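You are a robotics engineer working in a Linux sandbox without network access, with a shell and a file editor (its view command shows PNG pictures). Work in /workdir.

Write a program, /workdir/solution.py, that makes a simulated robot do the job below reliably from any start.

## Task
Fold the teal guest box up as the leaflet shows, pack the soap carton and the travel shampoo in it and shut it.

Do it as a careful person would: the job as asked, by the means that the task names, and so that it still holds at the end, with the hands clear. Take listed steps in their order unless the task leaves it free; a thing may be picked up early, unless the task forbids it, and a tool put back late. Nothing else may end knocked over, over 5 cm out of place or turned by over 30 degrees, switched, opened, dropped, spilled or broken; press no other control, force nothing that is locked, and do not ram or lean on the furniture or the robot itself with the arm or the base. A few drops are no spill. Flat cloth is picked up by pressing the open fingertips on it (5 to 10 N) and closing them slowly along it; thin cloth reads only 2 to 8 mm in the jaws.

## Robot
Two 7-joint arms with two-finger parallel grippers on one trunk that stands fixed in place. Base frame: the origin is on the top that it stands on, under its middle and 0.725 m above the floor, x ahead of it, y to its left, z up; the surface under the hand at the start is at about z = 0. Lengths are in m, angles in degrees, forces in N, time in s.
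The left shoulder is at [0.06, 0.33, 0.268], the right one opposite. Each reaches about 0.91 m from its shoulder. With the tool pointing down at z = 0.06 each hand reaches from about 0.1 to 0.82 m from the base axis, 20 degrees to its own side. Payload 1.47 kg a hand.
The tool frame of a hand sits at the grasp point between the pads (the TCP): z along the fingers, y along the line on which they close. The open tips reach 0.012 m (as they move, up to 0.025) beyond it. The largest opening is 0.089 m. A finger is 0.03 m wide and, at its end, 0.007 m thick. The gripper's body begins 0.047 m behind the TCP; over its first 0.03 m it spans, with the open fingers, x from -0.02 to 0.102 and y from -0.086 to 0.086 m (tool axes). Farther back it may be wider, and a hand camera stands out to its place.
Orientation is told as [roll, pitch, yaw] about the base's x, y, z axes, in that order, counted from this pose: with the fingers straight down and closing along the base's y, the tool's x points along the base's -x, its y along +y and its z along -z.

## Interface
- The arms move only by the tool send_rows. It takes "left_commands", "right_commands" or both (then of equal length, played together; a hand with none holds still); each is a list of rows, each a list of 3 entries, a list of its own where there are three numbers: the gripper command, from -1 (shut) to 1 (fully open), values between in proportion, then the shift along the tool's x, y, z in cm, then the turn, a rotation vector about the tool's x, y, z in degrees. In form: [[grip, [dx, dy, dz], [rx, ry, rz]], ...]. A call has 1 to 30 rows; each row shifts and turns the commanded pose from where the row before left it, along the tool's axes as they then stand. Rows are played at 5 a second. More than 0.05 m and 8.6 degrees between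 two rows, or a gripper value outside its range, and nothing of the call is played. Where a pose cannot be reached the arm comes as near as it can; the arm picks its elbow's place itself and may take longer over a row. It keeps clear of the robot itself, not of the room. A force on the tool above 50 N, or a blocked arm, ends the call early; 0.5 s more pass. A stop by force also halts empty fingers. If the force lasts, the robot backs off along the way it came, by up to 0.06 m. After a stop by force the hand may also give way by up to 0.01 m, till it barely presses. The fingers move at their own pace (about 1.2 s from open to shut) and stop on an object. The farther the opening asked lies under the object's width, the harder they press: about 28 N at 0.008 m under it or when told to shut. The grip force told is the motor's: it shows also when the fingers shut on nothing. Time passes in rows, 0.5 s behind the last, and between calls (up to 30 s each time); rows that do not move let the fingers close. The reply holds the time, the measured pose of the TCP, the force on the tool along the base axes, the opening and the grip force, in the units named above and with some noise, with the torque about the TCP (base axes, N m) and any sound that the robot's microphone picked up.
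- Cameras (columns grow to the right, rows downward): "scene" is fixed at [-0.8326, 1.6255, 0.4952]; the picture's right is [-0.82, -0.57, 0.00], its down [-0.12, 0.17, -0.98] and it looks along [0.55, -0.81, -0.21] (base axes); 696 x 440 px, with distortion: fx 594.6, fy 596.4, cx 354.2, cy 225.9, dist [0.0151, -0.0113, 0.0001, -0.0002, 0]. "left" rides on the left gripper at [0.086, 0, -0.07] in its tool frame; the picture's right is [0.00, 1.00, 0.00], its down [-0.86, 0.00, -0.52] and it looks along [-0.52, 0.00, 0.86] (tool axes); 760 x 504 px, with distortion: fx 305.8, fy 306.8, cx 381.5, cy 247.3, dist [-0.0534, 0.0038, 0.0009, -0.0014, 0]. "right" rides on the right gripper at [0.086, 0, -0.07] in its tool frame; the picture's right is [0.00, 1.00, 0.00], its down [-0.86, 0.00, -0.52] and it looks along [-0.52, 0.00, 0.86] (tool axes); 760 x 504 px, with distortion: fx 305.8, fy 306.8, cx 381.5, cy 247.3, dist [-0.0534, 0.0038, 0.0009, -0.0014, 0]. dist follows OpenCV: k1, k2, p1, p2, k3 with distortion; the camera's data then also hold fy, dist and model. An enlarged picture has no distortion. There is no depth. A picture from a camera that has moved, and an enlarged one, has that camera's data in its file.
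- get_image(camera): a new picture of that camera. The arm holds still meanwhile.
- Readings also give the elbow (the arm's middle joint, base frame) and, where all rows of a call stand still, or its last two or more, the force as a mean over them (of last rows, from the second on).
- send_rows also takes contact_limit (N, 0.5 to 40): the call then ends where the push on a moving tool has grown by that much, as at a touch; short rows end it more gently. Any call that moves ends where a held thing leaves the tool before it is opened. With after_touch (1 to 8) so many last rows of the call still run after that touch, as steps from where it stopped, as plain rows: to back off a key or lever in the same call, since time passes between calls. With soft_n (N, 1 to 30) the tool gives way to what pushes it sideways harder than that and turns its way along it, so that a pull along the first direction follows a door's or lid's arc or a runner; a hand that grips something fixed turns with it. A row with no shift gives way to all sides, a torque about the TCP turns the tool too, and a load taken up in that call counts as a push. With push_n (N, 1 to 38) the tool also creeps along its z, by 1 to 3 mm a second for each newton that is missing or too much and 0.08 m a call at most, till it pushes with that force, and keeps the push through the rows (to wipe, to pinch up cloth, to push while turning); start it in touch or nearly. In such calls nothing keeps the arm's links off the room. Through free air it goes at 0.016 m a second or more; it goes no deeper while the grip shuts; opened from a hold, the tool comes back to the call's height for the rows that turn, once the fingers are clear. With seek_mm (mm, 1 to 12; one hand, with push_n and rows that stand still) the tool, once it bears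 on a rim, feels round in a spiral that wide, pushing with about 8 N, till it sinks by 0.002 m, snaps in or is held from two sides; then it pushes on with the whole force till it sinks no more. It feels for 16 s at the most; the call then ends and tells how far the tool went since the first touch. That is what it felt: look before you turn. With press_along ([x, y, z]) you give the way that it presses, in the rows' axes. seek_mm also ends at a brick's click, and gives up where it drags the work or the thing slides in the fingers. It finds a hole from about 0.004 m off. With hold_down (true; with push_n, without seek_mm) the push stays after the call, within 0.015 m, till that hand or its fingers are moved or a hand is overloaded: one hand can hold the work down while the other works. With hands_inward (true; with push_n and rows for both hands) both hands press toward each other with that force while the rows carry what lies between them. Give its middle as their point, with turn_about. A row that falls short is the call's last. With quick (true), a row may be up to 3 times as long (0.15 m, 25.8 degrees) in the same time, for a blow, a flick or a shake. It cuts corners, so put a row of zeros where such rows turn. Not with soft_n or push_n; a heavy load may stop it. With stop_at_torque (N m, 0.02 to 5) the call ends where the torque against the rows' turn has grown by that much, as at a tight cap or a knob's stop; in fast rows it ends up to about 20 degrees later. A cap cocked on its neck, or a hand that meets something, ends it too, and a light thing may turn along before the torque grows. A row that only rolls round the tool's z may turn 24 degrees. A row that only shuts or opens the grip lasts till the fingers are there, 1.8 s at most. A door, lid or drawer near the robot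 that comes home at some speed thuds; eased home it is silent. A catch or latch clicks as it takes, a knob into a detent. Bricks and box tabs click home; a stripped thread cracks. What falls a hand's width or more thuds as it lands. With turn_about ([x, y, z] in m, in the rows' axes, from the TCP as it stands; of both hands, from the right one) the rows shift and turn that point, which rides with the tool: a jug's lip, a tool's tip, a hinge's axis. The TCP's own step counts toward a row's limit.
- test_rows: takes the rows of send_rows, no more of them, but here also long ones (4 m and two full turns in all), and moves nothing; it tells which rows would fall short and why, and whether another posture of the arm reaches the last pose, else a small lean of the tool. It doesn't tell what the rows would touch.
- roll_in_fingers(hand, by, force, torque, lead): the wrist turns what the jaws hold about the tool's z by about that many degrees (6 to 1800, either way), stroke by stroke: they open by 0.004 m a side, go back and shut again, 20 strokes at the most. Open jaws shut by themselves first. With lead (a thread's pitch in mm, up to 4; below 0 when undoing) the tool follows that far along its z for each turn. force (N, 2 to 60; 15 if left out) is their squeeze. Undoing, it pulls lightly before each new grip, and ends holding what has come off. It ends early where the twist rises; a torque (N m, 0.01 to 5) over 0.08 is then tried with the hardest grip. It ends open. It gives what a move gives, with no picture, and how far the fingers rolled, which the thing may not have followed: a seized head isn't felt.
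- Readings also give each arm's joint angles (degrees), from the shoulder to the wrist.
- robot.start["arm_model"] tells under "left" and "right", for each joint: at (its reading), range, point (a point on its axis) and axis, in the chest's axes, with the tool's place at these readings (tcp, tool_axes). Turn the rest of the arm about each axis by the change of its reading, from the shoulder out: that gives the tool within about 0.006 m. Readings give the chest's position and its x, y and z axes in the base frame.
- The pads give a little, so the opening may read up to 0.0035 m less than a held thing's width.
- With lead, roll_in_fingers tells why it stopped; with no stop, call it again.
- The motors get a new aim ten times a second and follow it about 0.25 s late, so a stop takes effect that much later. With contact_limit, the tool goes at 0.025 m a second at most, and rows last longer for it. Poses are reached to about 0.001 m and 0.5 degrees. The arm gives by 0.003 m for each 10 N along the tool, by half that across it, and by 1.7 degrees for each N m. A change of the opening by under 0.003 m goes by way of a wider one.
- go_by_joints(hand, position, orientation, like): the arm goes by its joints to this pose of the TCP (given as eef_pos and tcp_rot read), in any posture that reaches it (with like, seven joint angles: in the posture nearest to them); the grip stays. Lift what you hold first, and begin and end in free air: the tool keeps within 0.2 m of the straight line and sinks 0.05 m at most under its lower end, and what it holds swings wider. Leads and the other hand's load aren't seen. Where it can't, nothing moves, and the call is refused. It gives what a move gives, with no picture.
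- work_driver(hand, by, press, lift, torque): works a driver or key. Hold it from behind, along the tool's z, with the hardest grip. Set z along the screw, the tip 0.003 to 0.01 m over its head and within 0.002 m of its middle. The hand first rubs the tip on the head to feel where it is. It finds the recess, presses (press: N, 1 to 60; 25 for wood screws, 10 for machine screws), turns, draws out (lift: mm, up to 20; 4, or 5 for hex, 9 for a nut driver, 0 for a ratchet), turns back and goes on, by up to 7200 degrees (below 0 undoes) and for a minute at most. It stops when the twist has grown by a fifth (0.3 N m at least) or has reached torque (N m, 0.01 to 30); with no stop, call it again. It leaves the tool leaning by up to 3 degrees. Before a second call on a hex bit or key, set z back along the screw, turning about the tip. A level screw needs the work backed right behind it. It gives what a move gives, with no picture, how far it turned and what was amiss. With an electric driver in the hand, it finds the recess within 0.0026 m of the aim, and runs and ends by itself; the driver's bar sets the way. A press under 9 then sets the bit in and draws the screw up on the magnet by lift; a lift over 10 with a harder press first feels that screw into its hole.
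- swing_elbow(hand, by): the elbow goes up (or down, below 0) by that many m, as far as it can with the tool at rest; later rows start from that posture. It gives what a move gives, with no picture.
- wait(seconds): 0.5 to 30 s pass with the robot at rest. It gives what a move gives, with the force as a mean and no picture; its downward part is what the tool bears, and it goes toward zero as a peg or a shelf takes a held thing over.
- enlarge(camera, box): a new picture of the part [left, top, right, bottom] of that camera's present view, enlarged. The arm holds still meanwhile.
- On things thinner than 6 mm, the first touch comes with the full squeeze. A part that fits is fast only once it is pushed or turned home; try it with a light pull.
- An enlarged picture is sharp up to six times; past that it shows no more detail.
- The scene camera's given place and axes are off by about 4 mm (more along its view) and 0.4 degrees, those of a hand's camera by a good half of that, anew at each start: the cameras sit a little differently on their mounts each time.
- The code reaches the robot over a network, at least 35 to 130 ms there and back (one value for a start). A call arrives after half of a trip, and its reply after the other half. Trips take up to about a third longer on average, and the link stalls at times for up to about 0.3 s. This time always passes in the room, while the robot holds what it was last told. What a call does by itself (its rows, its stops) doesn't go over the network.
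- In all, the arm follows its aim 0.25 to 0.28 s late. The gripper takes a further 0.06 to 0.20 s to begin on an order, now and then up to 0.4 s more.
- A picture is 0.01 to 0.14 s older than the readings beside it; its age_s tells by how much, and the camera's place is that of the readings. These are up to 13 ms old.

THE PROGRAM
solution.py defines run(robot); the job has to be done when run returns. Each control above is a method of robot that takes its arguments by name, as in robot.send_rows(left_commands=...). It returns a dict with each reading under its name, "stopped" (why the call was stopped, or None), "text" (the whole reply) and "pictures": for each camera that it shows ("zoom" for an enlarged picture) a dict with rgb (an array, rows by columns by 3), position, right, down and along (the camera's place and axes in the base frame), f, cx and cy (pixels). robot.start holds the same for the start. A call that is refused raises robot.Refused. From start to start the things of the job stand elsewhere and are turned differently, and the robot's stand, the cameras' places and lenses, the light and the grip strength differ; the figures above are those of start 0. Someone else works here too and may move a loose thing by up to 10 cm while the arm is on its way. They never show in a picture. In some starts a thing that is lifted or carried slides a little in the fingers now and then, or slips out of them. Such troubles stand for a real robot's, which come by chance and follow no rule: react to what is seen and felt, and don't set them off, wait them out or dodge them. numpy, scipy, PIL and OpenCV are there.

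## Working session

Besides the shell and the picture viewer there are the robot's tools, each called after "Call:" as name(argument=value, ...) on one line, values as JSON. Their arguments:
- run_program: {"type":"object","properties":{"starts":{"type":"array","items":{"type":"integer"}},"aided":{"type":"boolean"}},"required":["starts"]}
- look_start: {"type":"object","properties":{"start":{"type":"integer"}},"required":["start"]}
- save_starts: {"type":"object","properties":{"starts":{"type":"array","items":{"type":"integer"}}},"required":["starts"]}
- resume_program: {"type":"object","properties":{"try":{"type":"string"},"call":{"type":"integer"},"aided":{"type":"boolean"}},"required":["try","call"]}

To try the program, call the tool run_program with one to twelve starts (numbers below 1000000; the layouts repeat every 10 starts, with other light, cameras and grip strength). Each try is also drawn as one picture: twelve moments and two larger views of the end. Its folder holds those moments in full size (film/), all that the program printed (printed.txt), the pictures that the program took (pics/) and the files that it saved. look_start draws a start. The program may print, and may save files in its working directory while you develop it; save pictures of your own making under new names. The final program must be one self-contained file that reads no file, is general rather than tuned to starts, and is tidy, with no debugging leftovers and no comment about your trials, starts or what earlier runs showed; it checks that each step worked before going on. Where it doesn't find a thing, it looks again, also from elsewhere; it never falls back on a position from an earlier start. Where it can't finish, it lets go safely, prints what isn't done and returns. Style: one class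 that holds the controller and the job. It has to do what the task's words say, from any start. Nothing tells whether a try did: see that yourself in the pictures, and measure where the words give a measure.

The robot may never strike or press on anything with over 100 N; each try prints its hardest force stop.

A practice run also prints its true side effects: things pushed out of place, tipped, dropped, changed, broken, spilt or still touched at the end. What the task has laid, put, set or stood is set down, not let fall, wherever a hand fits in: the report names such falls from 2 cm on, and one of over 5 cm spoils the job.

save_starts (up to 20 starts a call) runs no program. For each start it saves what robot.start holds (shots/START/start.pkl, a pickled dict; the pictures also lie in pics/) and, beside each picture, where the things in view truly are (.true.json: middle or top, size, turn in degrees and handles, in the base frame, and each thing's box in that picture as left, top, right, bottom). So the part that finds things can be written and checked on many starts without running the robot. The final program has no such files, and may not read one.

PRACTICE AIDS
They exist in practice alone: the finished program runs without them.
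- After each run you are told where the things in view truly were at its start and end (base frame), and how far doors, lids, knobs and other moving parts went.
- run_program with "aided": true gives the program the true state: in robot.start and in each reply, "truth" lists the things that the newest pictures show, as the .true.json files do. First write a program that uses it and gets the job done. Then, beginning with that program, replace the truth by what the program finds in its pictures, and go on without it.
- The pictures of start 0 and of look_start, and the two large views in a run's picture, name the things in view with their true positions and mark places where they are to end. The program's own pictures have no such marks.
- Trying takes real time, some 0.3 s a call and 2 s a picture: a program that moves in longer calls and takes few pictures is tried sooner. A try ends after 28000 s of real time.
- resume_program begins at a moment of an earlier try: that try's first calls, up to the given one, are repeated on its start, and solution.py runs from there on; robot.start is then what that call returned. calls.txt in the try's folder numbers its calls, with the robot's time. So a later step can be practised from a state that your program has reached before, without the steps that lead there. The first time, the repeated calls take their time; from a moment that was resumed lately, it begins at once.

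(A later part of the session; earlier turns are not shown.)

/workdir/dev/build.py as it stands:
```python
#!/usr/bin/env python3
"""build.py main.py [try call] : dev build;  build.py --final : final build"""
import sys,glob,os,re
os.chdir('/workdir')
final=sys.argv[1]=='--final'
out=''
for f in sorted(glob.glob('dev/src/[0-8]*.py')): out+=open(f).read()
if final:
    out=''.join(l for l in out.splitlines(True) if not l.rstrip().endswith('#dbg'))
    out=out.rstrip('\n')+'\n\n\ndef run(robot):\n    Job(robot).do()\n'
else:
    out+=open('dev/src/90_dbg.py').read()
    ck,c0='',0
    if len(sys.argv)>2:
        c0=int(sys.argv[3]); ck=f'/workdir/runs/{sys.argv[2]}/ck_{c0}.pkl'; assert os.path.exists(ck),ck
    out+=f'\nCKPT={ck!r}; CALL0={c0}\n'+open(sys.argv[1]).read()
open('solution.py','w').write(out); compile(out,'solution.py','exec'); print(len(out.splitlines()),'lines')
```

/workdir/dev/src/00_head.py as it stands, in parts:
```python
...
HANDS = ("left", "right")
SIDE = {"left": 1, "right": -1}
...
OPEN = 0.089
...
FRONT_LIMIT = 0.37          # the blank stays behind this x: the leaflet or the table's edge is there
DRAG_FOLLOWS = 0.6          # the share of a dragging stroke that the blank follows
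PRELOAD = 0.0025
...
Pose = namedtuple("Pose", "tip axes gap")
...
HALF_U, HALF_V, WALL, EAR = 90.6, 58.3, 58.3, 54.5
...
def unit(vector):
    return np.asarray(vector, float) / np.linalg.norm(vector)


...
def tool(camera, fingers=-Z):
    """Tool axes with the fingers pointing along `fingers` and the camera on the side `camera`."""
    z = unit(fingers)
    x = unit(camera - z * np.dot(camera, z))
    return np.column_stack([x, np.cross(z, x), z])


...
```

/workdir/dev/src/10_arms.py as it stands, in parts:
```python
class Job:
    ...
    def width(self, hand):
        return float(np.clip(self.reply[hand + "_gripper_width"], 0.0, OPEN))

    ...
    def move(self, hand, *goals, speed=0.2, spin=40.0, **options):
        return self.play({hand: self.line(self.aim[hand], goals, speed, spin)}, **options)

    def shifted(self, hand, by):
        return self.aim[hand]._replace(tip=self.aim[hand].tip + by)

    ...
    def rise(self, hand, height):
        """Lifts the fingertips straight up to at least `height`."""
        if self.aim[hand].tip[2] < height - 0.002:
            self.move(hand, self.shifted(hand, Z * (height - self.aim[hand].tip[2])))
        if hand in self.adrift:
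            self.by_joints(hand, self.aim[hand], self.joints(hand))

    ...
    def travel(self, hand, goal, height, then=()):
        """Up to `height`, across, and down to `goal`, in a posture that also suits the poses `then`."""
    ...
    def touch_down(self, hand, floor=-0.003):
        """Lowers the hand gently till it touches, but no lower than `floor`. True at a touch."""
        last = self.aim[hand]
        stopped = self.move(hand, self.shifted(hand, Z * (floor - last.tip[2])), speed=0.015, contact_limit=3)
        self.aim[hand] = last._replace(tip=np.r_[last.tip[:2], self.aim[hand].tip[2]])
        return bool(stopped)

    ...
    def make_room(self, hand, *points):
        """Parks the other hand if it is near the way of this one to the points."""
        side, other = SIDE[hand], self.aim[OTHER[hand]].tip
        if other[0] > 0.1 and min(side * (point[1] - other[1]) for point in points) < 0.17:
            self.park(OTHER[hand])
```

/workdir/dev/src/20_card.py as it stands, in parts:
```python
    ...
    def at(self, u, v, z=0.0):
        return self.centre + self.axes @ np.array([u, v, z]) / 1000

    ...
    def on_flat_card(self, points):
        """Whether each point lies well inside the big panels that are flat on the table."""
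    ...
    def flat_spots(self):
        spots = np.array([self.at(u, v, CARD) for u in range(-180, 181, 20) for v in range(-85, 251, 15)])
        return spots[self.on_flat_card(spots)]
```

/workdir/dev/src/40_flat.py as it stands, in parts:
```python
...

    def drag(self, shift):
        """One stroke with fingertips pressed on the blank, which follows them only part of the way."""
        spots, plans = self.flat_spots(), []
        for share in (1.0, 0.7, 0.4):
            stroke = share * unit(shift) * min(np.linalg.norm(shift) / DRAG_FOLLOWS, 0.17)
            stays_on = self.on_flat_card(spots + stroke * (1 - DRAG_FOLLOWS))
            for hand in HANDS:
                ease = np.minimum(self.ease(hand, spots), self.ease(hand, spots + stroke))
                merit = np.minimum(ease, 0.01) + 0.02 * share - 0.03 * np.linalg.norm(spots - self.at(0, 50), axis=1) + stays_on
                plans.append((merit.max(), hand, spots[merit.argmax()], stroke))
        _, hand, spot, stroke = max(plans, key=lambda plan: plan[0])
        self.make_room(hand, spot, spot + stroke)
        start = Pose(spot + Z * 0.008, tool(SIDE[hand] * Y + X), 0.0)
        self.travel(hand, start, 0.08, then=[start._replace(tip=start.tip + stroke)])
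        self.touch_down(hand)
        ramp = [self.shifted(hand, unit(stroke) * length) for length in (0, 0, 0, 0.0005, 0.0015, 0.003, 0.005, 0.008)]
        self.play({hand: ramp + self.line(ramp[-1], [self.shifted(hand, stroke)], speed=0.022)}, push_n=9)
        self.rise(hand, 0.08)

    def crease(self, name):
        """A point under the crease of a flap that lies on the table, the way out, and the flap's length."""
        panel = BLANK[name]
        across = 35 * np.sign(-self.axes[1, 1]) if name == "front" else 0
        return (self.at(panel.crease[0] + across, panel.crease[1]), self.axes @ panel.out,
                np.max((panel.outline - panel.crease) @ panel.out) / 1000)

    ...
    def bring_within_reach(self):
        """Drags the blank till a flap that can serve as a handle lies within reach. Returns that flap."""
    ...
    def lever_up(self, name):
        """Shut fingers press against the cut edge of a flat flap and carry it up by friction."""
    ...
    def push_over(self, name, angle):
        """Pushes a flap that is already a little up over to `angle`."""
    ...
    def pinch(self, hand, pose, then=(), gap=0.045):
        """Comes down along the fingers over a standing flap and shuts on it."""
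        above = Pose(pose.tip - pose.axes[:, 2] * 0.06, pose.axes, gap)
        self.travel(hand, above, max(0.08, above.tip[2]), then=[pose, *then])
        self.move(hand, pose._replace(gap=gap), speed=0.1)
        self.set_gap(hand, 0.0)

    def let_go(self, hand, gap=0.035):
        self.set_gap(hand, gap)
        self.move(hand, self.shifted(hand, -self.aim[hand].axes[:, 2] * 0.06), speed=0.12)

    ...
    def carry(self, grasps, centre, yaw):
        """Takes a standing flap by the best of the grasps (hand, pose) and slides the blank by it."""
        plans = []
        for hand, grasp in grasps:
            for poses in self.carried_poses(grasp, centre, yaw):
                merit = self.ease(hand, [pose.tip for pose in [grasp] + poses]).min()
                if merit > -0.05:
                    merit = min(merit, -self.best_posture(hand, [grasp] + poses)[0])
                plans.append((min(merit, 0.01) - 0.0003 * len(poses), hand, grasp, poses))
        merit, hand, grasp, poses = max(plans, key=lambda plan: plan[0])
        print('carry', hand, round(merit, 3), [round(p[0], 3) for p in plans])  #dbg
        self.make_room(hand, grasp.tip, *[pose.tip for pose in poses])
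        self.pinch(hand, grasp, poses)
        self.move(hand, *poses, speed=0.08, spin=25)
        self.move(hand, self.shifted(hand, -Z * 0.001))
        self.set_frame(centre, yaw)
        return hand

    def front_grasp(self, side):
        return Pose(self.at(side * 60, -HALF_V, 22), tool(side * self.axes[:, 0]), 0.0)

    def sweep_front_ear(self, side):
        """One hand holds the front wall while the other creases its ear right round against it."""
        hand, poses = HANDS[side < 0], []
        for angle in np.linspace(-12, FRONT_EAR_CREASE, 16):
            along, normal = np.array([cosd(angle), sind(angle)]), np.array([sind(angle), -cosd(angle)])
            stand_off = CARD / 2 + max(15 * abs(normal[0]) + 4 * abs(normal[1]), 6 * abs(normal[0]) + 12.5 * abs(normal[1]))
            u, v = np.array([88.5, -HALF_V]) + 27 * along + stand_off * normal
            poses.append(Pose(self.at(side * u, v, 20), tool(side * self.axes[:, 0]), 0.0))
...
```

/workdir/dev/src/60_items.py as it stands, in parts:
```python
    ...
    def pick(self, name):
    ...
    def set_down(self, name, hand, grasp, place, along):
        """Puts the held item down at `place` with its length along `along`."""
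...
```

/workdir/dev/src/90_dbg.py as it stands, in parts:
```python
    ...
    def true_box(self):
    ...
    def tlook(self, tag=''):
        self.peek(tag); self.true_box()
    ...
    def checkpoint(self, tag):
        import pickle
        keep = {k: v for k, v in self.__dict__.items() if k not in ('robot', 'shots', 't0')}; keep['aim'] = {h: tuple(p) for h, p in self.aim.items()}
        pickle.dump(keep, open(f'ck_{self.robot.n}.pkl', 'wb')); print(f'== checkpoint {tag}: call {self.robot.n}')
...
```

Call:
run_program(starts=[1,11,21,31,41,51], aided=true)

```text
start 1: the program ran to its end; ended at 52 s after 25 calls; force stops 0; side effects: none; picture: runs/021_start1/film.png
truly, at the start (base frame, m): teal guest box middle [0.199, 0.208, 0.001], turned 73.0 degrees; soap carton middle [0.16, -0.071, 0.012], turned 161.0 degrees; teal guest box inside top [0.195, 0.209, 0.002], turned 73.0 degrees; travel shampoo middle [0.102, 0.669, 0.011], turned 112.0 degrees; teal guest box front wall middle [0.282, 0.182, 0.001], turned to 0.0 degrees (shut 90.0, open 0.0); teal guest box left front ear middle [0.246, 0.074, 0.001], turned to -0.0 degrees (shut 90.0, open 0.0); teal guest box right front ear middle [0.315, 0.292, 0.001], turned to -0.0 degrees (shut 90.0, open 0.0); teal guest box left outer wall middle [0.163, 0.094, 0.001], turned to -0.0 degrees (shut 90.0, open 0.0); teal guest box left wall top middle [0.153, 0.064, 0.001], turned to 0.0 degrees (shut 90.0, open 0.0); teal guest box left inner wall middle [0.144, 0.034, 0.001], turned to 0.0 degrees (shut 90.0, open 0.0); teal guest box right outer wall middle [0.234, 0.323, 0.001], turned to -0.0 degrees (shut 90.0, open 0.0); teal guest box right wall top middle [0.244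, 0.353, 0.001], turned to 0.0 degrees (shut 90.0, open 0.0)
truly, at the end (base frame, m): teal guest box middle [0.196, 0.146, 0.001], turned 73.0 degrees; soap carton middle [0.15, -0.102, 0.012], turned 178.0 degrees; teal guest box inside top [0.192, 0.148, 0.002], turned 73.0 degrees; travel shampoo middle [0.102, 0.669, 0.011], turned 112.0 degrees; teal guest box front wall middle [0.279, 0.121, 0.001], turned to -0.0 degrees (shut 90.0, open 0.0); teal guest box left front ear middle [0.245, 0.012, 0.001], turned to 0.1 degrees (shut 90.0, open 0.0); teal guest box left outer wall middle [0.161, 0.032, 0.001], turned to 0.0 degrees (shut 90.0, open 0.0); teal guest box right front ear middle [0.311, 0.231, 0.001], turned to 0.3 degrees (shut 90.0, open 0.0); teal guest box right outer wall middle [0.231, 0.261, 0.001], turned to 0.0 degrees (shut 90.0, open 0.0); teal guest box back wall middle [0.112, 0.172, 0.001], turned to 0.0 degrees (shut 90.0, open 0.0); teal guest box left wall top middle [0.152, 0.002, 0.001], turned to 0.1 degrees (shut 90.0, open 0.0); teal guest box right wall top middle [0.24, 0.291, 0.001], turned to 0.0 degrees (shut 90.0, open 0.0); teal guest box left back ear middle [0.081, 0.062, 0.001], turned to 0.0 degrees (shut 90.0, open 0.0); teal guest box left inner wall middle [0.143, -0.028, 0.001], turned to 0.1 degrees (shut 90.0, open 0.0); teal guest box right back ear middle [0.147, 0.281, 0.001], turned to 0.0 degrees (shut 90.0, open 0.0); teal guest box right inner wall middle [0.249, 0.321, 0.001], turned to 0.0 degrees (shut 90.0, open 0.0)
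truly, parts that move: teal guest box front wall turns from 90 (shut) to 0 (open) degrees: 0 at the start, 0 to 0.1 on the way, -0 at the end; teal guest box left front ear turns from 90 (shut) to 0 (open) degrees: -0 at the start, -0 to 0.1 on the way, 0.1 at the end; teal guest box right front ear turns from 90 (shut) to 0 (open) degrees: -0 at the start, -0 to 0.3 on the way, 0.3 at the end; teal guest box left outer wall turns from 90 (shut) to 0 (open) degrees: -0 at the start, -0 to -0 on the way, 0 at the end; teal guest box left wall top turns from 90 (shut) to 0 (open) degrees: 0 at the start, 0 to 0.1 on the way, 0.1 at the end; teal guest box left inner wall turns from 90 (shut) to 0 (open) degrees: 0 at the start, 0 to 0.1 on the way, 0.1 at the end; teal guest box right outer wall turns from 90 (shut) to 0 (open) degrees: -0 at the start, -0 to -0 on the way, 0 at the end; teal guest box right wall top turns from 90 (shut) to 0 (open) degrees: 0 at the start, 0 to 0 on the way, 0 at the end
[10 28s]  l p=[0.2   0.14  0.002] b=[-14.9 -20.4   2. ] e=[  0.4 -59.7  -0.1]/0 F=[0.5, 0.4, 2.4] w=59.9 j=[-19  43  76] row 11 (left hand): the arm was blocked (hand on something outside)
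RESULT 0 ['ok 0.60 Fz=6', 'STOP 0.07 Fz=2', 'ok 0.51 Fz=5', 'ok 0.54 Fz=9']

start 11: the program ran to its end; ended at 60 s after 30 calls; force stops 0; side effects: none; picture: runs/021_start11/film.png
truly, at the start (base frame, m): teal guest box middle [0.199, 0.208, 0.001], turned 73.0 degrees; soap carton middle [0.16, -0.071, 0.012], turned 161.0 degrees; teal guest box inside top [0.195, 0.209, 0.002], turned 73.0 degrees; travel shampoo middle [0.101, 0.669, 0.011], turned 112.0 degrees; teal guest box left front ear middle [0.246, 0.074, 0.001], turned to -0.0 degrees (shut 90.0, open 0.0); teal guest box front wall middle [0.282, 0.182, 0.001], turned to 0.0 degrees (shut 90.0, open 0.0); teal guest box right front ear middle [0.315, 0.292, 0.001], turned to -0.0 degrees (shut 90.0, open 0.0); teal guest box left outer wall middle [0.163, 0.094, 0.001], turned to -0.0 degrees (shut 90.0, open 0.0); teal guest box left wall top middle [0.153, 0.064, 0.001], turned to 0.0 degrees (shut 90.0, open 0.0); teal guest box left inner wall middle [0.144, 0.034, 0.001], turned to 0.0 degrees (shut 90.0, open 0.0)
truly, at the end (base frame, m): teal guest box middle [0.191, 0.158, 0.001], turned 70.0 degrees; soap carton middle [0.153, -0.091, 0.012], turned 174.0 degrees; teal guest box inside top [0.187, 0.159, 0.002], turned 70.0 degrees; travel shampoo middle [0.101, 0.669, 0.011], turned 112.0 degrees; teal guest box front wall middle [0.273, 0.129, 0.001], turned to -0.0 degrees (shut 90.0, open 0.0); teal guest box left front ear middle [0.233, 0.021, 0.001], turned to 0.3 degrees (shut 90.0, open 0.0); teal guest box left outer wall middle [0.15, 0.045, 0.001], turned to 0.0 degrees (shut 90.0, open 0.0); teal guest box right front ear middle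 [0.31, 0.237, 0.001], turned to 0.8 degrees (shut 90.0, open 0.0); teal guest box right outer wall middle [0.231, 0.271, 0.001], turned to 0.1 degrees (shut 90.0, open 0.0); teal guest box left wall top middle [0.14, 0.015, 0.001], turned to 0.1 degrees (shut 90.0, open 0.0); teal guest box back wall middle [0.108, 0.187, 0.001], turned to -0.0 degrees (shut 90.0, open 0.0); teal guest box right wall top middle [0.241, 0.3, 0.001], turned to 0.1 degrees (shut 90.0, open 0.0); teal guest box left inner wall middle [0.13, -0.014, 0.001], turned to 0.1 degrees (shut 90.0, open 0.0); teal guest box left back ear middle [0.071, 0.079, 0.001], turned to 0.0 degrees (shut 90.0, open 0.0); teal guest box right back ear middle [0.148, 0.294, 0.001], turned to 0.3 degrees (shut 90.0, open 0.0); teal guest box right inner wall middle [0.252, 0.329, 0.001], turned to 0.1 degrees (shut 90.0, open 0.0)
truly, parts that move: teal guest box left front ear turns from 90 (shut) to 0 (open) degrees: -0 at the start, -0 to 0.3 on the way, 0.3 at the end; teal guest box front wall turns from 90 (shut) to 0 (open) degrees: 0 at the start, 0 to 0.1 on the way, -0 at the end; teal guest box right front ear turns from 90 (shut) to 0 (open) degrees: -0 at the start, -0 to 0.8 on the way, 0.8 at the end; teal guest box left outer wall turns from 90 (shut) to 0 (open) degrees: -0 at the start, -0 to -0 on the way, 0 at the end; teal guest box left wall top turns from 90 (shut) to 0 (open) degrees: 0 at the start, 0 to 0.1 on the way, 0.1 at the end; teal guest box left inner wall turns from 90 (shut) to 0 (open) degrees: 0 at the start, 0 to 0.1 on the way, 0.1 at the end; teal guest box left back ear turns from 90 (shut) to 0 (open) degrees: 0 at the start, 0 to 0 on the way, 0 at the end; teal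 guest box back wall turns from 90 (shut) to 0 (open) degrees: -0 at the start, -0 to -0 on the way, -0 at the end
[14 36s] rise l p=[0.199 0.198 0.082] b=[46.2  6.  82. ] e=[-1.  -1.7  2. ]/0 F=[-0.2, -0.4, -0.8] w=88.8 CROWD3=0.012 j=[-66 -45 120] 
RESULT 1 ['ok 0.69 Fz=8', 'ok 0.59 Fz=7', 'ok 0.78 Fz=5', 'ok 0.66 Fz=15']

start 21: the program ran to its end; ended at 57 s after 26 calls; force stops 0; side effects: none; picture: runs/021_start21/film.png
truly, at the start (base frame, m): teal guest box middle [0.199, 0.208, 0.001], turned 73.0 degrees; soap carton middle [0.16, -0.071, 0.012], turned 161.0 degrees; teal guest box inside top [0.195, 0.209, 0.002], turned 73.0 degrees; travel shampoo middle [0.102, 0.669, 0.011], turned 112.0 degrees; teal guest box front wall middle [0.282, 0.182, 0.001], turned to 0.0 degrees (shut 90.0, open 0.0); teal guest box left front ear middle [0.246, 0.074, 0.001], turned to -0.0 degrees (shut 90.0, open 0.0); teal guest box right front ear middle [0.315, 0.292, 0.001], turned to -0.0 degrees (shut 90.0, open 0.0); teal guest box left outer wall middle [0.163, 0.094, 0.001], turned to -0.0 degrees (shut 90.0, open 0.0); teal guest box left wall top middle [0.153, 0.064, 0.001], turned to 0.0 degrees (shut 90.0, open 0.0); teal guest box left inner wall middle [0.144, 0.034, 0.001], turned to 0.0 degrees (shut 90.0, open 0.0); teal guest box right outer wall middle [0.234, 0.323, 0.001], turned to -0.0 degrees (shut 90.0, open 0.0)
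truly, at the end (base frame, m): teal guest box middle [0.205, 0.147, 0.001], turned 70.0 degrees; soap carton middle [0.152, -0.094, 0.012], turned 175.0 degrees; teal guest box inside top [0.202, 0.148, 0.002], turned 70.0 degrees; travel shampoo middle [0.102, 0.669, 0.011], turned 112.0 degrees; teal guest box front wall middle [0.287, 0.116, 0.001], turned to 0.0 degrees (shut 90.0, open 0.0); teal guest box left front ear middle [0.246, 0.01, 0.001], turned to 0.1 degrees (shut 90.0, open 0.0); teal guest box right front ear middle [0.326, 0.224, 0.001], turned to 0.0 degrees (shut 90.0, open 0.0); teal guest box left outer wall middle [0.164, 0.034, 0.001], turned to 0.0 degrees (shut 90.0, open 0.0); teal guest box right outer wall middle [0.247, 0.259, 0.001], turned to 0.0 degrees (shut 90.0, open 0.0); teal guest box back wall middle [0.123, 0.177, 0.001], turned to -0.1 degrees (shut 90.0, open 0.0); teal guest box left wall top middle [0.153, 0.005, 0.001], turned to 0.1 degrees (shut 90.0, open 0.0); teal guest box right wall top middle [0.258, 0.288, 0.001], turned to 0.0 degrees (shut 90.0, open 0.0); teal guest box left back ear middle [0.085, 0.069, 0.001], turned to 0.2 degrees (shut 90.0, open 0.0); teal guest box left inner wall middle [0.142, -0.024, 0.001], turned to 0.1 degrees (shut 90.0, open 0.0); teal guest box right back ear middle [0.164, 0.283, 0.001], turned to 0.3 degrees (shut 90.0, open 0.0); teal guest box right inner wall middle [0.268, 0.317, 0.001], turned to 0.0 degrees (shut 90.0, open 0.0)
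truly, parts that move: teal guest box front wall turns from 90 (shut) to 0 (open) degrees: 0 at the start, 0 to 0.1 on the way, 0 at the end; teal guest box left front ear turns from 90 (shut) to 0 (open) degrees: -0 at the start, -0 to 0.1 on the way, 0.1 at the end; teal guest box right front ear turns from 90 (shut) to 0 (open) degrees: -0 at the start, -0 to -0 on the way, 0 at the end; teal guest box left outer wall turns from 90 (shut) to 0 (open) degrees: -0 at the start, -0 to 0.1 on the way, 0 at the end; teal guest box left wall top turns from 90 (shut) to 0 (open) degrees: 0 at the start, 0 to 0.1 on the way, 0.1 at the end; teal guest box left inner wall turns from 90 (shut) to 0 (open) degrees: 0 at the start, 0 to 0.1 on the way, 0.1 at the end; teal guest box right outer wall turns from 90 (shut) to 0 (open) degrees: -0 at the start, -0 to -0 on the way, 0 at the end; teal guest box left back ear turns from 90 (shut) to 0 (open) degrees: 0 at the start, 0 to 0.2 on the way, 0.2 at the end
[10 30s]  l p=[0.201 0.173 0.004] b=[14.2  3.8  3.7] e=[  0.8 -27.4  -0.4]/0 F=[0.1, 0.1, 11.4] w=0.0 CROWD3=0.083 j=[-75 -91 126]  left hand out of reach, approached as far as the arm can: row 17 (row 17: joint 4 at its end (1 is
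[11 31s] rise l p=[0.2   0.175 0.077] b=[15.6  5.7 77.4] e=[-1.3  2.  -2.6]/1 F=[-0.1, -1.3, -1.1] w=0.0 CROWD3=0.085 j=[-108  -70  131] 
[12 32s] by_joints<rise l p=[0.201 0.172 0.08 ] b=[14.   3.6 80.1] e=[ 0.  -0.3  0.1]/0 F=[-0.2, 0.3, 0.1] w=0.0 CROWD3=0.091 j=[-101  -68  129] 
RESULT 2 ['ok 0.61 Fz=3', 'ok 0.30 Fz=11', 'ok 0.60 Fz=5', 'ok 0.56 Fz=8']

start 31: the program ran to its end; ended at 54 s after 27 calls; force stops 0; side effects: none; picture: runs/021_start31/film.png
truly, at the start (base frame, m): teal guest box middle [0.199, 0.208, 0.001], turned 73.0 degrees; soap carton middle [0.16, -0.071, 0.012], turned 161.0 degrees; teal guest box inside top [0.195, 0.209, 0.002], turned 73.0 degrees; travel shampoo middle [0.101, 0.669, 0.011], turned 112.0 degrees; teal guest box front wall middle [0.282, 0.182, 0.001], turned to 0.0 degrees (shut 90.0, open 0.0); teal guest box left front ear middle [0.246, 0.074, 0.001], turned to -0.0 degrees (shut 90.0, open 0.0); teal guest box right front ear middle [0.315, 0.292, 0.001], turned to -0.0 degrees (shut 90.0, open 0.0); teal guest box left outer wall middle [0.163, 0.094, 0.001], turned to -0.0 degrees (shut 90.0, open 0.0); teal guest box left wall top middle [0.153, 0.064, 0.001], turned to 0.0 degrees (shut 90.0, open 0.0); teal guest box left inner wall middle [0.144, 0.034, 0.001], turned to 0.0 degrees (shut 90.0, open 0.0); teal guest box right outer wall middle [0.234, 0.323, 0.001], turned to -0.0 degrees (shut 90.0, open 0.0); teal guest box right wall top middle [0.244, 0.353, 0.001], turned to 0.0 degrees (shut 90.0, open 0.0); teal guest box right inner wall middle [0.253, 0.382, 0.001], turned to 0.0 degrees (shut 90.0, open 0.0)
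truly, at the end (base frame, m): teal guest box middle [0.198, 0.189, 0.001], turned 72.0 degrees; soap carton middle [0.16, -0.071, 0.012], turned 161.0 degrees; teal guest box inside top [0.194, 0.19, 0.002], turned 72.0 degrees; travel shampoo middle [0.101, 0.669, 0.011], turned 112.0 degrees; teal guest box front wall middle [0.28, 0.162, 0.001], turned to 0.0 degrees (shut 90.0, open 0.0); teal guest box left front ear middle [0.244, 0.053, 0.001], turned to 0.1 degrees (shut 90.0, open 0.0); teal guest box left outer wall middle [0.16, 0.075, 0.001], turned to 0.0 degrees (shut 90.0, open 0.0); teal guest box left wall top middle [0.15, 0.045, 0.001], turned to 0.2 degrees (shut 90.0, open 0.0); teal guest box left inner wall middle [0.141, 0.016, 0.001], turned to -0.0 degrees (shut 90.0, open 0.0); teal guest box right front ear middle [0.315, 0.27, 0.001], turned to 0.0 degrees (shut 90.0, open 0.0); teal guest box back wall middle [0.114, 0.216, 0.001], turned to -0.1 degrees (shut 90.0, open 0.0); teal guest box left back ear middle [0.08, 0.107, 0.001], turned to 0.1 degrees (shut 90.0, open 0.0); teal guest box right outer wall middle [0.235, 0.303, 0.001], turned to 0.0 degrees (shut 90.0, open 0.0); teal guest box right wall top middle [0.245, 0.332, 0.001], turned to 0.0 degrees (shut 90.0, open 0.0); teal guest box right back ear middle [0.152, 0.324, 0.001], turned to 0.2 degrees (shut 90.0, open 0.0); teal guest box right inner wall middle [0.255, 0.362, 0.001], turned to 0.0 degrees (shut 90.0, open 0.0)
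truly, parts that move: teal guest box front wall turns from 90 (shut) to 0 (open) degrees: 0 at the start, 0 to 0.1 on the way, 0 at the end; teal guest box left front ear turns from 90 (shut) to 0 (open) degrees: -0 at the start, -0 to 0.1 on the way, 0.1 at the end; teal guest box right front ear turns from 90 (shut) to 0 (open) degrees: -0 at the start, -0 to -0 on the way, 0 at the end; teal guest box left outer wall turns from 90 (shut) to 0 (open) degrees: -0 at the start, -0 to -0 on the way, 0 at the end; teal guest box left wall top turns from 90 (shut) to 0 (open) degrees: 0 at the start, 0 to 0.2 on the way, 0.2 at the end; teal guest box left inner wall turns from 90 (shut) to 0 (open) degrees: 0 at the start, 0 to 0 on the way, -0 at the end; teal guest box right outer wall turns from 90 (shut) to 0 (open) degrees: -0 at the start, -0 to -0 on the way, 0 at the end; teal guest box right wall top turns from 90 (shut) to 0 (open) degrees: 0 at the start, 0 to 0 on the way, 0 at the end
[12 31s]  l p=[0.201 0.18  0.002] b=[-7.5 -4.7  1.8] e=[  1.1 -19.6   0. ]/0 F=[0.9, 0.0, 4.2] w=0.1 j=[-27  24  77]  left hand out of reach, approached as far as the arm can: row 19 (row 19: the arm would meet the robot's body; s
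RESULT 3 ['ok 0.23 Fz=4', 'ok 0.29 Fz=4', 'ok 0.28 Fz=-1', 'ok 0.11 Fz=1']

start 41: the program ran to its end; ended at 53 s after 25 calls; force stops 0; side effects: none; picture: runs/021_start41/film.png
truly, at the start (base frame, m): teal guest box middle [0.199, 0.208, 0.001], turned 73.0 degrees; soap carton middle [0.16, -0.071, 0.012], turned 161.0 degrees; teal guest box inside top [0.195, 0.209, 0.002], turned 73.0 degrees; travel shampoo middle [0.102, 0.669, 0.011], turned 112.0 degrees; teal guest box left front ear middle [0.246, 0.074, 0.001], turned to -0.0 degrees (shut 90.0, open 0.0); teal guest box front wall middle [0.282, 0.182, 0.001], turned to 0.0 degrees (shut 90.0, open 0.0); teal guest box left outer wall middle [0.163, 0.094, 0.001], turned to -0.0 degrees (shut 90.0, open 0.0); teal guest box left wall top middle [0.153, 0.064, 0.001], turned to 0.0 degrees (shut 90.0, open 0.0); teal guest box left inner wall middle [0.144, 0.034, 0.001], turned to 0.0 degrees (shut 90.0, open 0.0); teal guest box right front ear middle [0.315, 0.292, 0.001], turned to -0.0 degrees (shut 90.0, open 0.0); teal guest box right outer wall middle [0.234, 0.323, 0.001], turned to -0.0 degrees (shut 90.0, open 0.0); teal guest box left back ear middle [0.082, 0.125, 0.001], turned to 0.0 degrees (shut 90.0, open 0.0); teal guest box back wall middle [0.115, 0.234, 0.001], turned to -0.0 degrees (shut 90.0, open 0.0); teal guest box right lid wing middle [0.062, 0.36, 0.001], turned to 0.0 degrees (shut 90.0, open 0.0)
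truly, at the end (base frame, m): teal guest box middle [0.205, 0.167, 0.001], turned 73.0 degrees; soap carton middle [0.157, -0.081, 0.012], turned 171.0 degrees; teal guest box inside top [0.201, 0.168, 0.002], turned 73.0 degrees; travel shampoo middle [0.102, 0.669, 0.011], turned 112.0 degrees; teal guest box front wall middle [0.288, 0.141, 0.001], turned to 0.0 degrees (shut 90.0, open 0.0); teal guest box left front ear middle [0.252, 0.032, 0.001], turned to 0.1 degrees (shut 90.0, open 0.0); teal guest box left outer wall middle [0.169, 0.053, 0.001], turned to 0.0 degrees (shut 90.0, open 0.0); teal guest box left wall top middle [0.159, 0.023, 0.001], turned to 0.0 degrees (shut 90.0, open 0.0); teal guest box back wall middle [0.121, 0.193, 0.001], turned to -0.0 degrees (shut 90.0, open 0.0); teal guest box right front ear middle [0.321, 0.25, 0.001], turned to 0.0 degrees (shut 90.0, open 0.0); teal guest box left inner wall middle [0.15, -0.007, 0.001], turned to -0.0 degrees (shut 90.0, open 0.0); teal guest box right outer wall middle [0.241, 0.282, 0.001], turned to 0.0 degrees (shut 90.0, open 0.0); teal guest box left back ear middle [0.088, 0.084, 0.001], turned to 0.0 degrees (shut 90.0, open 0.0); teal guest box right wall top middle [0.25, 0.311, 0.001], turned to 0.0 degrees (shut 90.0, open 0.0); teal guest box right back ear middle [0.157, 0.302, 0.001], turned to 0.0 degrees (shut 90.0, open 0.0); teal guest box right inner wall middle [0.259, 0.341, 0.001], turned to 0.0 degrees (shut 90.0, open 0.0)
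truly, parts that move: teal guest box left front ear turns from 90 (shut) to 0 (open) degrees: -0 at the start, -0 to 0.1 on the way, 0.1 at the end; teal guest box front wall turns from 90 (shut) to 0 (open) degrees: 0 at the start, 0 to 0.1 on the way, 0 at the end; teal guest box left outer wall turns from 90 (shut) to 0 (open) degrees: -0 at the start, -0 to -0 on the way, 0 at the end; teal guest box left wall top turns from 90 (shut) to 0 (open) degrees: 0 at the start, 0 to 0 on the way, 0 at the end; teal guest box left inner wall turns from 90 (shut) to 0 (open) degrees: 0 at the start, 0 to 0 on the way, -0 at the end; teal guest box right front ear turns from 90 (shut) to 0 (open) degrees: -0 at the start, -0 to -0 on the way, 0 at the end; teal guest box right outer wall turns from 90 (shut) to 0 (open) degrees: -0 at the start, -0 to -0 on the way, 0 at the end; teal guest box left back ear turns from 90 (shut) to 0 (open) degrees: 0 at the start, 0 to 0 on the way, 0 at the end
[10 29s]  l p=[0.2   0.179 0.002] b=[11.4 -5.4  1.6] e=[ -0.  -21.1  -0.3]/0 F=[-1.8, -1.1, 8.1] w=30.1 j=[-27  27  75]  left hand out of reach, approached as far as the arm can: row 19 (row 19: the arm would meet the robot's body
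RESULT 4 ['ok 0.48 Fz=6', 'ok 0.34 Fz=8', 'ok 0.56 Fz=8', 'ok 0.54 Fz=6']

start 51: the program ran to its end; ended at 49 s after 26 calls; force stops 3, the hardest at 50 N; side effects: none; picture: runs/021_start51/film.png
truly, at the start (base frame, m): teal guest box middle [0.199, 0.208, 0.001], turned 73.0 degrees; soap carton middle [0.16, -0.071, 0.012], turned 161.0 degrees; teal guest box inside top [0.195, 0.209, 0.002], turned 73.0 degrees; travel shampoo middle [0.102, 0.669, 0.011], turned 112.0 degrees; teal guest box left front ear middle [0.246, 0.074, 0.001], turned to -0.0 degrees (shut 90.0, open 0.0); teal guest box front wall middle [0.282, 0.182, 0.001], turned to 0.0 degrees (shut 90.0, open 0.0); teal guest box left outer wall middle [0.163, 0.094, 0.001], turned to -0.0 degrees (shut 90.0, open 0.0); teal guest box left wall top middle [0.153, 0.064, 0.001], turned to 0.0 degrees (shut 90.0, open 0.0); teal guest box right front ear middle [0.315, 0.292, 0.001], turned to -0.0 degrees (shut 90.0, open 0.0); teal guest box left inner wall middle [0.144, 0.034, 0.001], turned to 0.0 degrees (shut 90.0, open 0.0); teal guest box right outer wall middle [0.234, 0.323, 0.001], turned to -0.0 degrees (shut 90.0, open 0.0); teal guest box left back ear middle [0.082, 0.125, 0.001], turned to 0.0 degrees (shut 90.0, open 0.0)
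truly, at the end (base frame, m): teal guest box middle [0.186, 0.207, 0.001], turned 72.0 degrees; soap carton middle [0.16, -0.071, 0.012], turned 161.0 degrees; teal guest box inside top [0.182, 0.209, 0.002], turned 72.0 degrees; travel shampoo middle [0.102, 0.669, 0.011], turned 112.0 degrees; teal guest box left outer wall middle [0.148, 0.093, 0.001], turned to 0.1 degrees (shut 90.0, open 0.0); teal guest box left front ear middle [0.232, 0.072, 0.001], turned to 0.1 degrees (shut 90.0, open 0.0); teal guest box left wall top middle [0.139, 0.064, 0.001], turned to -0.0 degrees (shut 90.0, open 0.0); teal guest box front wall middle [0.269, 0.18, 0.001], turned to 0.2 degrees (shut 90.0, open 0.0); teal guest box left inner wall middle [0.129, 0.034, 0.001], turned to -0.0 degrees (shut 90.0, open 0.0); teal guest box left back ear middle [0.069, 0.126, 0.001], turned to 0.1 degrees (shut 90.0, open 0.0); teal guest box back wall middle [0.103, 0.235, 0.001], turned to -0.0 degrees (shut 90.0, open 0.0); teal guest box right outer wall middle [0.224, 0.321, 0.001], turned to 0.0 degrees (shut 90.0, open 0.0); teal guest box right front ear middle [0.303, 0.289, 0.001], turned to 0.0 degrees (shut 90.0, open 0.0); teal guest box left lid wing middle [-0.014, 0.163, 0.001], turned to 0.0 degrees (shut 90.0, open 0.0); teal guest box lid middle [0.021, 0.262, 0.001], turned to 0.0 degrees (shut 90.0, open 0.0); teal guest box right back ear middle [0.14, 0.343, 0.001], turned to 0.0 degrees (shut 90.0, open 0.0)
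truly, parts that move: teal guest box left front ear turns from 90 (shut) to 0 (open) degrees: -0 at the start, -0 to 0.1 on the way, 0.1 at the end; teal guest box front wall turns from 90 (shut) to 0 (open) degrees: 0 at the start, 0 to 0.2 on the way, 0.2 at the end; teal guest box left outer wall turns from 90 (shut) to 0 (open) degrees: -0 at the start, -0 to 0.1 on the way, 0.1 at the end; teal guest box left wall top turns from 90 (shut) to 0 (open) degrees: 0 at the start, 0 to 0 on the way, -0 at the end; teal guest box right front ear turns from 90 (shut) to 0 (open) degrees: -0 at the start, -0 to -0 on the way, 0 at the end; teal guest box left inner wall turns from 90 (shut) to 0 (open) degrees: 0 at the start, 0 to 0 on the way, -0 at the end; teal guest box right outer wall turns from 90 (shut) to 0 (open) degrees: -0 at the start, -0 to 0.1 on the way, 0 at the end; teal guest box left back ear turns from 90 (shut) to 0 (open) degrees: 0 at the start, 0 to 0.1 on the way, 0.1 at the end
[5 19s]  l p=[0.225 0.141 0.002] b=[-56.4 -44.8   1.8] e=[11.4 71.   0.2]/0 F=[0.1, 0.1, 0.1] w=0.1 j=[-18  48  27] row 10 (left hand): the force on the tool passed its limit at 50 N 
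[11 29s]  l p=[0.201 0.176 0.002] b=[-25.7 -10.7   1.7] e=[  1.2 -23.8  -0.3]/0 F=[-3.1, -2.9, 9.9] w=0.1 j=[-26  25  31]  left hand out of reach, approached as far as the arm can: row 19 (row 19: the arm would meet the robot's bo
[17 39s]  l p=[0.177 0.123 0.002] b=[-113.5   -9.4    1.9] e=[16.8 12.7  0.1]/0 F=[-0.5, 0.4, -0.2] w=0.1 j=[-19  34  43] row 21 (left hand): the force on the tool passed its limit at 50 N 
[23 47s]  l p=[0.188 0.12  0.002] b=[-82.4 -31.3   1.6] e=[-61.7   0.   -0.3]/0 F=[0.7, -1.1, 0.4] w=0.1 j=[-17  35  42] row 10 (left hand): the force on the tool passed its limit at 50 N 
RESULT 5 ['STOP 0.05 Fz=0', 'ok 0.43 Fz=10', 'STOP 0.38 Fz=-0', 'STOP 0.03 Fz=0']
```

```bash
cd /workdir
python3 - <<'E'
p='dev/src/40_flat.py'; s=open(p).read()
i=s.index("    def drag"); k=s.index("    def crease")
s=s[:i]+'''    def drag(self, shift):
        """One stroke with open fingertips pressed on the blank, which follows them only part of the way."""
        spots, plans = self.flat_spots(), []
        for share in (1.0, 0.7, 0.4):
            stroke = share * unit(shift) * min(np.linalg.norm(shift) / DRAG_FOLLOWS, 0.17)
            for hand in HANDS:
                axes = tool(SIDE[hand] * Y + X)
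                stays_on = np.all([self.on_flat_card(spots + slip * stroke + across * axes[:, 1])
                                   for slip in (0, 1 - DRAG_FOLLOWS) for across in (-0.04, 0.04)], axis=0)
                ease = np.minimum(self.ease(hand, spots), self.ease(hand, spots + stroke))
                merit = np.minimum(ease, 0.01) + 0.02 * share - 0.03 * np.linalg.norm(spots - self.at(0, 50), axis=1) + stays_on
                plans.append((merit.max(), hand, Pose(spots[merit.argmax()] + Z * 0.01, axes, OPEN), stroke))
        _, hand, start, stroke = max(plans, key=lambda plan: plan[0])
        self.make_room(hand, start.tip, start.tip + stroke)
        self.travel(hand, start, 0.08, then=[start._replace(tip=start.tip + stroke)])
        self.touch_down(hand)
        self.move(hand, self.shifted(hand, -Z * 0.005), self.shifted(hand, stroke - Z * 0.005), speed=0.025)
        self.rise(hand, 0.08)

'''+s[k:]
s=s.replace('''    def front_grasp(self, side):
        return Pose(self.at(side * 60, -HALF_V, 22), tool(side * self.axes[:, 0]), 0.0)
''','''    def front_grasp(self, side):
        return Pose(self.at(side * 60, -HALF_V, 22), tool(side * self.axes[:, 0]), 0.0)

    def handle_grasps(self, name):
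        if name == "front":
            places, along = [self.at(u, -HALF_V, 22) for u in (-55, 0, 55)], self.axes[:, 0]
        else:
            places, along = [self.at(name[1] * 88.5, 85, 20)], self.axes[:, 1]
        return [(hand, Pose(place, tool(camera), 0.0)) for hand in HANDS for place in places for camera in (along, -along)]
''')
s=s.replace('''                if merit > -0.05:
''','''                if merit > -0.05 and len(poses) < 24:
''').replace('''                plans.append((min(merit, 0.01) - 0.0003''','''                else:
                    merit -= 1
                plans.append((min(merit, 0.01) - 0.0003''')
s=s.replace("print('carry', hand, round(merit, 3), [round(p[0], 3) for p in plans])","print('carry', hand, round(merit, 3))")
open(p,'w').write(s)
p='dev/src/00_head.py'; s=open(p).read()
s=s.replace("DRAG_FOLLOWS = 0.6 ","DRAG_FOLLOWS = 0.68")
open(p,'w').write(s)
E
cat > dev/e.py <<'E'
import os, traceback
def run(robot):
    j=Job(robot); j.true_box()
    try:
        for k in range(3):
            hand,grasp=j.pick('soap')
            if j.width(hand)>0.047: break
            j.tlook('missed')
        j.set_down('soap', hand, grasp, np.array([0.27, SIDE[hand] * 0.345, 0.0]), Y)
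        name=j.bring_within_reach()
        j.checkpoint('dragged')
        j.lever_up('front'); j.tlook('lifted'); assert j.folds['front']>10
        j.push_over('front',138); j.tlook('front'); assert j.folds['front']>60
        for h in HANDS: j.rise(h,0.08)
        j.checkpoint('front')
        hand=j.carry(j.handle_grasps('front'),np.array([0.29,0.025,0]),90); j.let_go(hand)
        j.tlook('carried'); j.checkpoint('carried')
        for s in (1,-1):
            holder=HANDS[s>0]; j.make_room(holder,j.front_grasp(-s).tip); j.pinch(holder,j.front_grasp(-s)); j.sweep_front_ear(s); j.let_go(holder); j.tlook('ear')
        j.checkpoint('front ears')
        for n in (('back ear',1),('inner',1),('back ear',-1),('inner',-1)):
            j.lever_up(n); j.tlook('lifted'); j.push_over(n,165 if n[0]=='back ear' else 176); j.tlook(str(n))
        for h in HANDS: j.rise(h,0.08)
        j.checkpoint('flat done')
    except Exception: traceback.print_exc(file=__import__('sys').stdout)
E
python3 dev/build.py dev/e.py
```

```text
799 lines
```

Call:
run_program(starts=[1], aided=true)

```text
start 1: the program ran to its end; ended at 84 s after 47 calls; force stops 0; side effects: guestbox right inner is still touched; picture: runs/022_start1/film.png
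truly, at the start (base frame, m): teal guest box middle [0.199, 0.208, 0.001], turned 73.0 degrees; soap carton middle [0.16, -0.071, 0.012], turned 161.0 degrees; teal guest box inside top [0.195, 0.209, 0.002], turned 73.0 degrees; travel shampoo middle [0.102, 0.669, 0.011], turned 112.0 degrees; teal guest box front wall middle [0.282, 0.182, 0.001], turned to 0.0 degrees (shut 90.0, open 0.0); teal guest box left front ear middle [0.246, 0.074, 0.001], turned to -0.0 degrees (shut 90.0, open 0.0); teal guest box right front ear middle [0.315, 0.292, 0.001], turned to -0.0 degrees (shut 90.0, open 0.0); teal guest box left outer wall middle [0.163, 0.094, 0.001], turned to -0.0 degrees (shut 90.0, open 0.0); teal guest box left wall top middle [0.153, 0.064, 0.001], turned to 0.0 degrees (shut 90.0, open 0.0); teal guest box left inner wall middle [0.144, 0.034, 0.001], turned to 0.0 degrees (shut 90.0, open 0.0); teal guest box right outer wall middle [0.234, 0.323, 0.001], turned to -0.0 degrees (shut 90.0, open 0.0); teal guest box right wall top middle [0.244, 0.353, 0.001], turned to 0.0 degrees (shut 90.0, open 0.0)
truly, at the end (base frame, m): teal guest box middle [0.141, 0.185, 0.001], turned 50.0 degrees; soap carton middle [0.269, -0.346, 0.012], turned 90.0 degrees; teal guest box inside top [0.138, 0.188, 0.002], turned 50.0 degrees; travel shampoo middle [0.102, 0.669, 0.011], turned 112.0 degrees; teal guest box right inner wall middle [0.257, 0.325, 0.001], turned to 0.5 degrees (shut 90.0, open 0.0); teal guest box right wall top middle [0.238, 0.301, 0.001], turned to -0.4 degrees (shut 90.0, open 0.0); teal guest box right outer wall middle [0.218, 0.277, 0.001], turned to -0.0 degrees (shut 90.0, open 0.0); teal guest box right front ear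 middle [0.278, 0.219, 0.012], turned to 0.0 degrees (shut 90.0, open 0.0); teal guest box right back ear middle [0.148, 0.328, 0.002], turned to 1.2 degrees (shut 90.0, open 0.0); teal guest box front wall middle [0.206, 0.131, 0.012], turned to 23.3 degrees (shut 90.0, open 0.0); teal guest box left front ear middle [0.132, 0.044, 0.012], turned to 0.0 degrees (shut 90.0, open 0.0); teal guest box back wall middle [0.073, 0.241, 0.001], turned to -0.1 degrees (shut 90.0, open 0.0); teal guest box right lid wing middle [0.073, 0.378, 0.002], turned to 1.3 degrees (shut 90.0, open 0.0); teal guest box left outer wall middle [0.064, 0.093, 0.001], turned to -0.0 degrees (shut 90.0, open 0.0); teal guest box left wall top middle [0.044, 0.069, 0.001], turned to 0.3 degrees (shut 90.0, open 0.0); teal guest box lid middle [0.007, 0.297, 0.001], turned to 0.1 degrees (shut 90.0, open 0.0)
truly, parts that move: teal guest box front wall turns from 90 (shut) to 0 (open) degrees: 0 at the start, 0 to 51.4 on the way, 23.3 at the end; teal guest box left front ear turns from 90 (shut) to 0 (open) degrees: -0 at the start, -0 to -0 on the way, 0 at the end; teal guest box right front ear turns from 90 (shut) to 0 (open) degrees: -0 at the start, -0 to -0 on the way, 0 at the end; teal guest box left outer wall turns from 90 (shut) to 0 (open) degrees: -0 at the start, -0 to -0 on the way, -0 at the end; teal guest box left wall top turns from 90 (shut) to 0 (open) degrees: 0 at the start, 0 to 0.3 on the way, 0.3 at the end; teal guest box left inner wall turns from 90 (shut) to 0 (open) degrees: 0 at the start, 0 to 0 on the way, -0 at the end; teal guest box right outer wall turns from 90 (shut) to 0 (open) degrees: -0 at the start, -0.1 to -0 on the way, -0 at the end; teal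 guest box right wall top turns from 90 (shut) to 0 (open) degrees: 0 at the start, -0.5 to 0 on the way, -0.4 at the end
grasps [(np.float64(0.012), 'right'), (np.float64(0.008), 'left'), (np.float64(0.005), 'right')]
[2 6s] by_joints<travel<pick r p=[ 0.16  -0.071  0.1  ] b=[-278.4  -44.    99.7] e=[-0.3 -0.1 -0.3]/0 F=[-0.4, 0.5, -0.7] w=82.0 CROWD0=0.012 j=[-43  52  57] 
[6 12s] rise<pick r p=[ 0.16  -0.072  0.1  ] b=[-278.9  -44.   100.1] e=[-0.5 -0.6  0.1]/0 F=[-0.3, -0.9, -0.8] w=52.1 CROWD0=0.019 j=[-44  50  58] 
reach front [-0.02 -0.07  0.  ] -0.028 0.023
   <20> look: box=[0.191, 0.144, 0.001] yaw=70.0 tilt=0
reach front [0. 0. 0.] 0.021 0.021
== checkpoint dragged: call 20
   <31> levered: box=[0.191, 0.144, 0.001] yaw=70.0 tilt=0 FW=51
   <34> lifted: box=[0.191, 0.144, 0.001] yaw=70.0 tilt=0 FW=22
   <43> pushed: box=[0.141, 0.185, 0.001] yaw=50.0 tilt=0 FW=37
   <47> front: box=[0.141, 0.185, 0.001] yaw=50.0 tilt=0 FW=23
Traceback (most recent call last):
  File "solution.py", line 787, in run
    j.push_over('front',138); j.tlook('front'); assert j.folds['front']>60
                                                       ^^^^^^^^^^^^^^^^^^^
AssertionError
```

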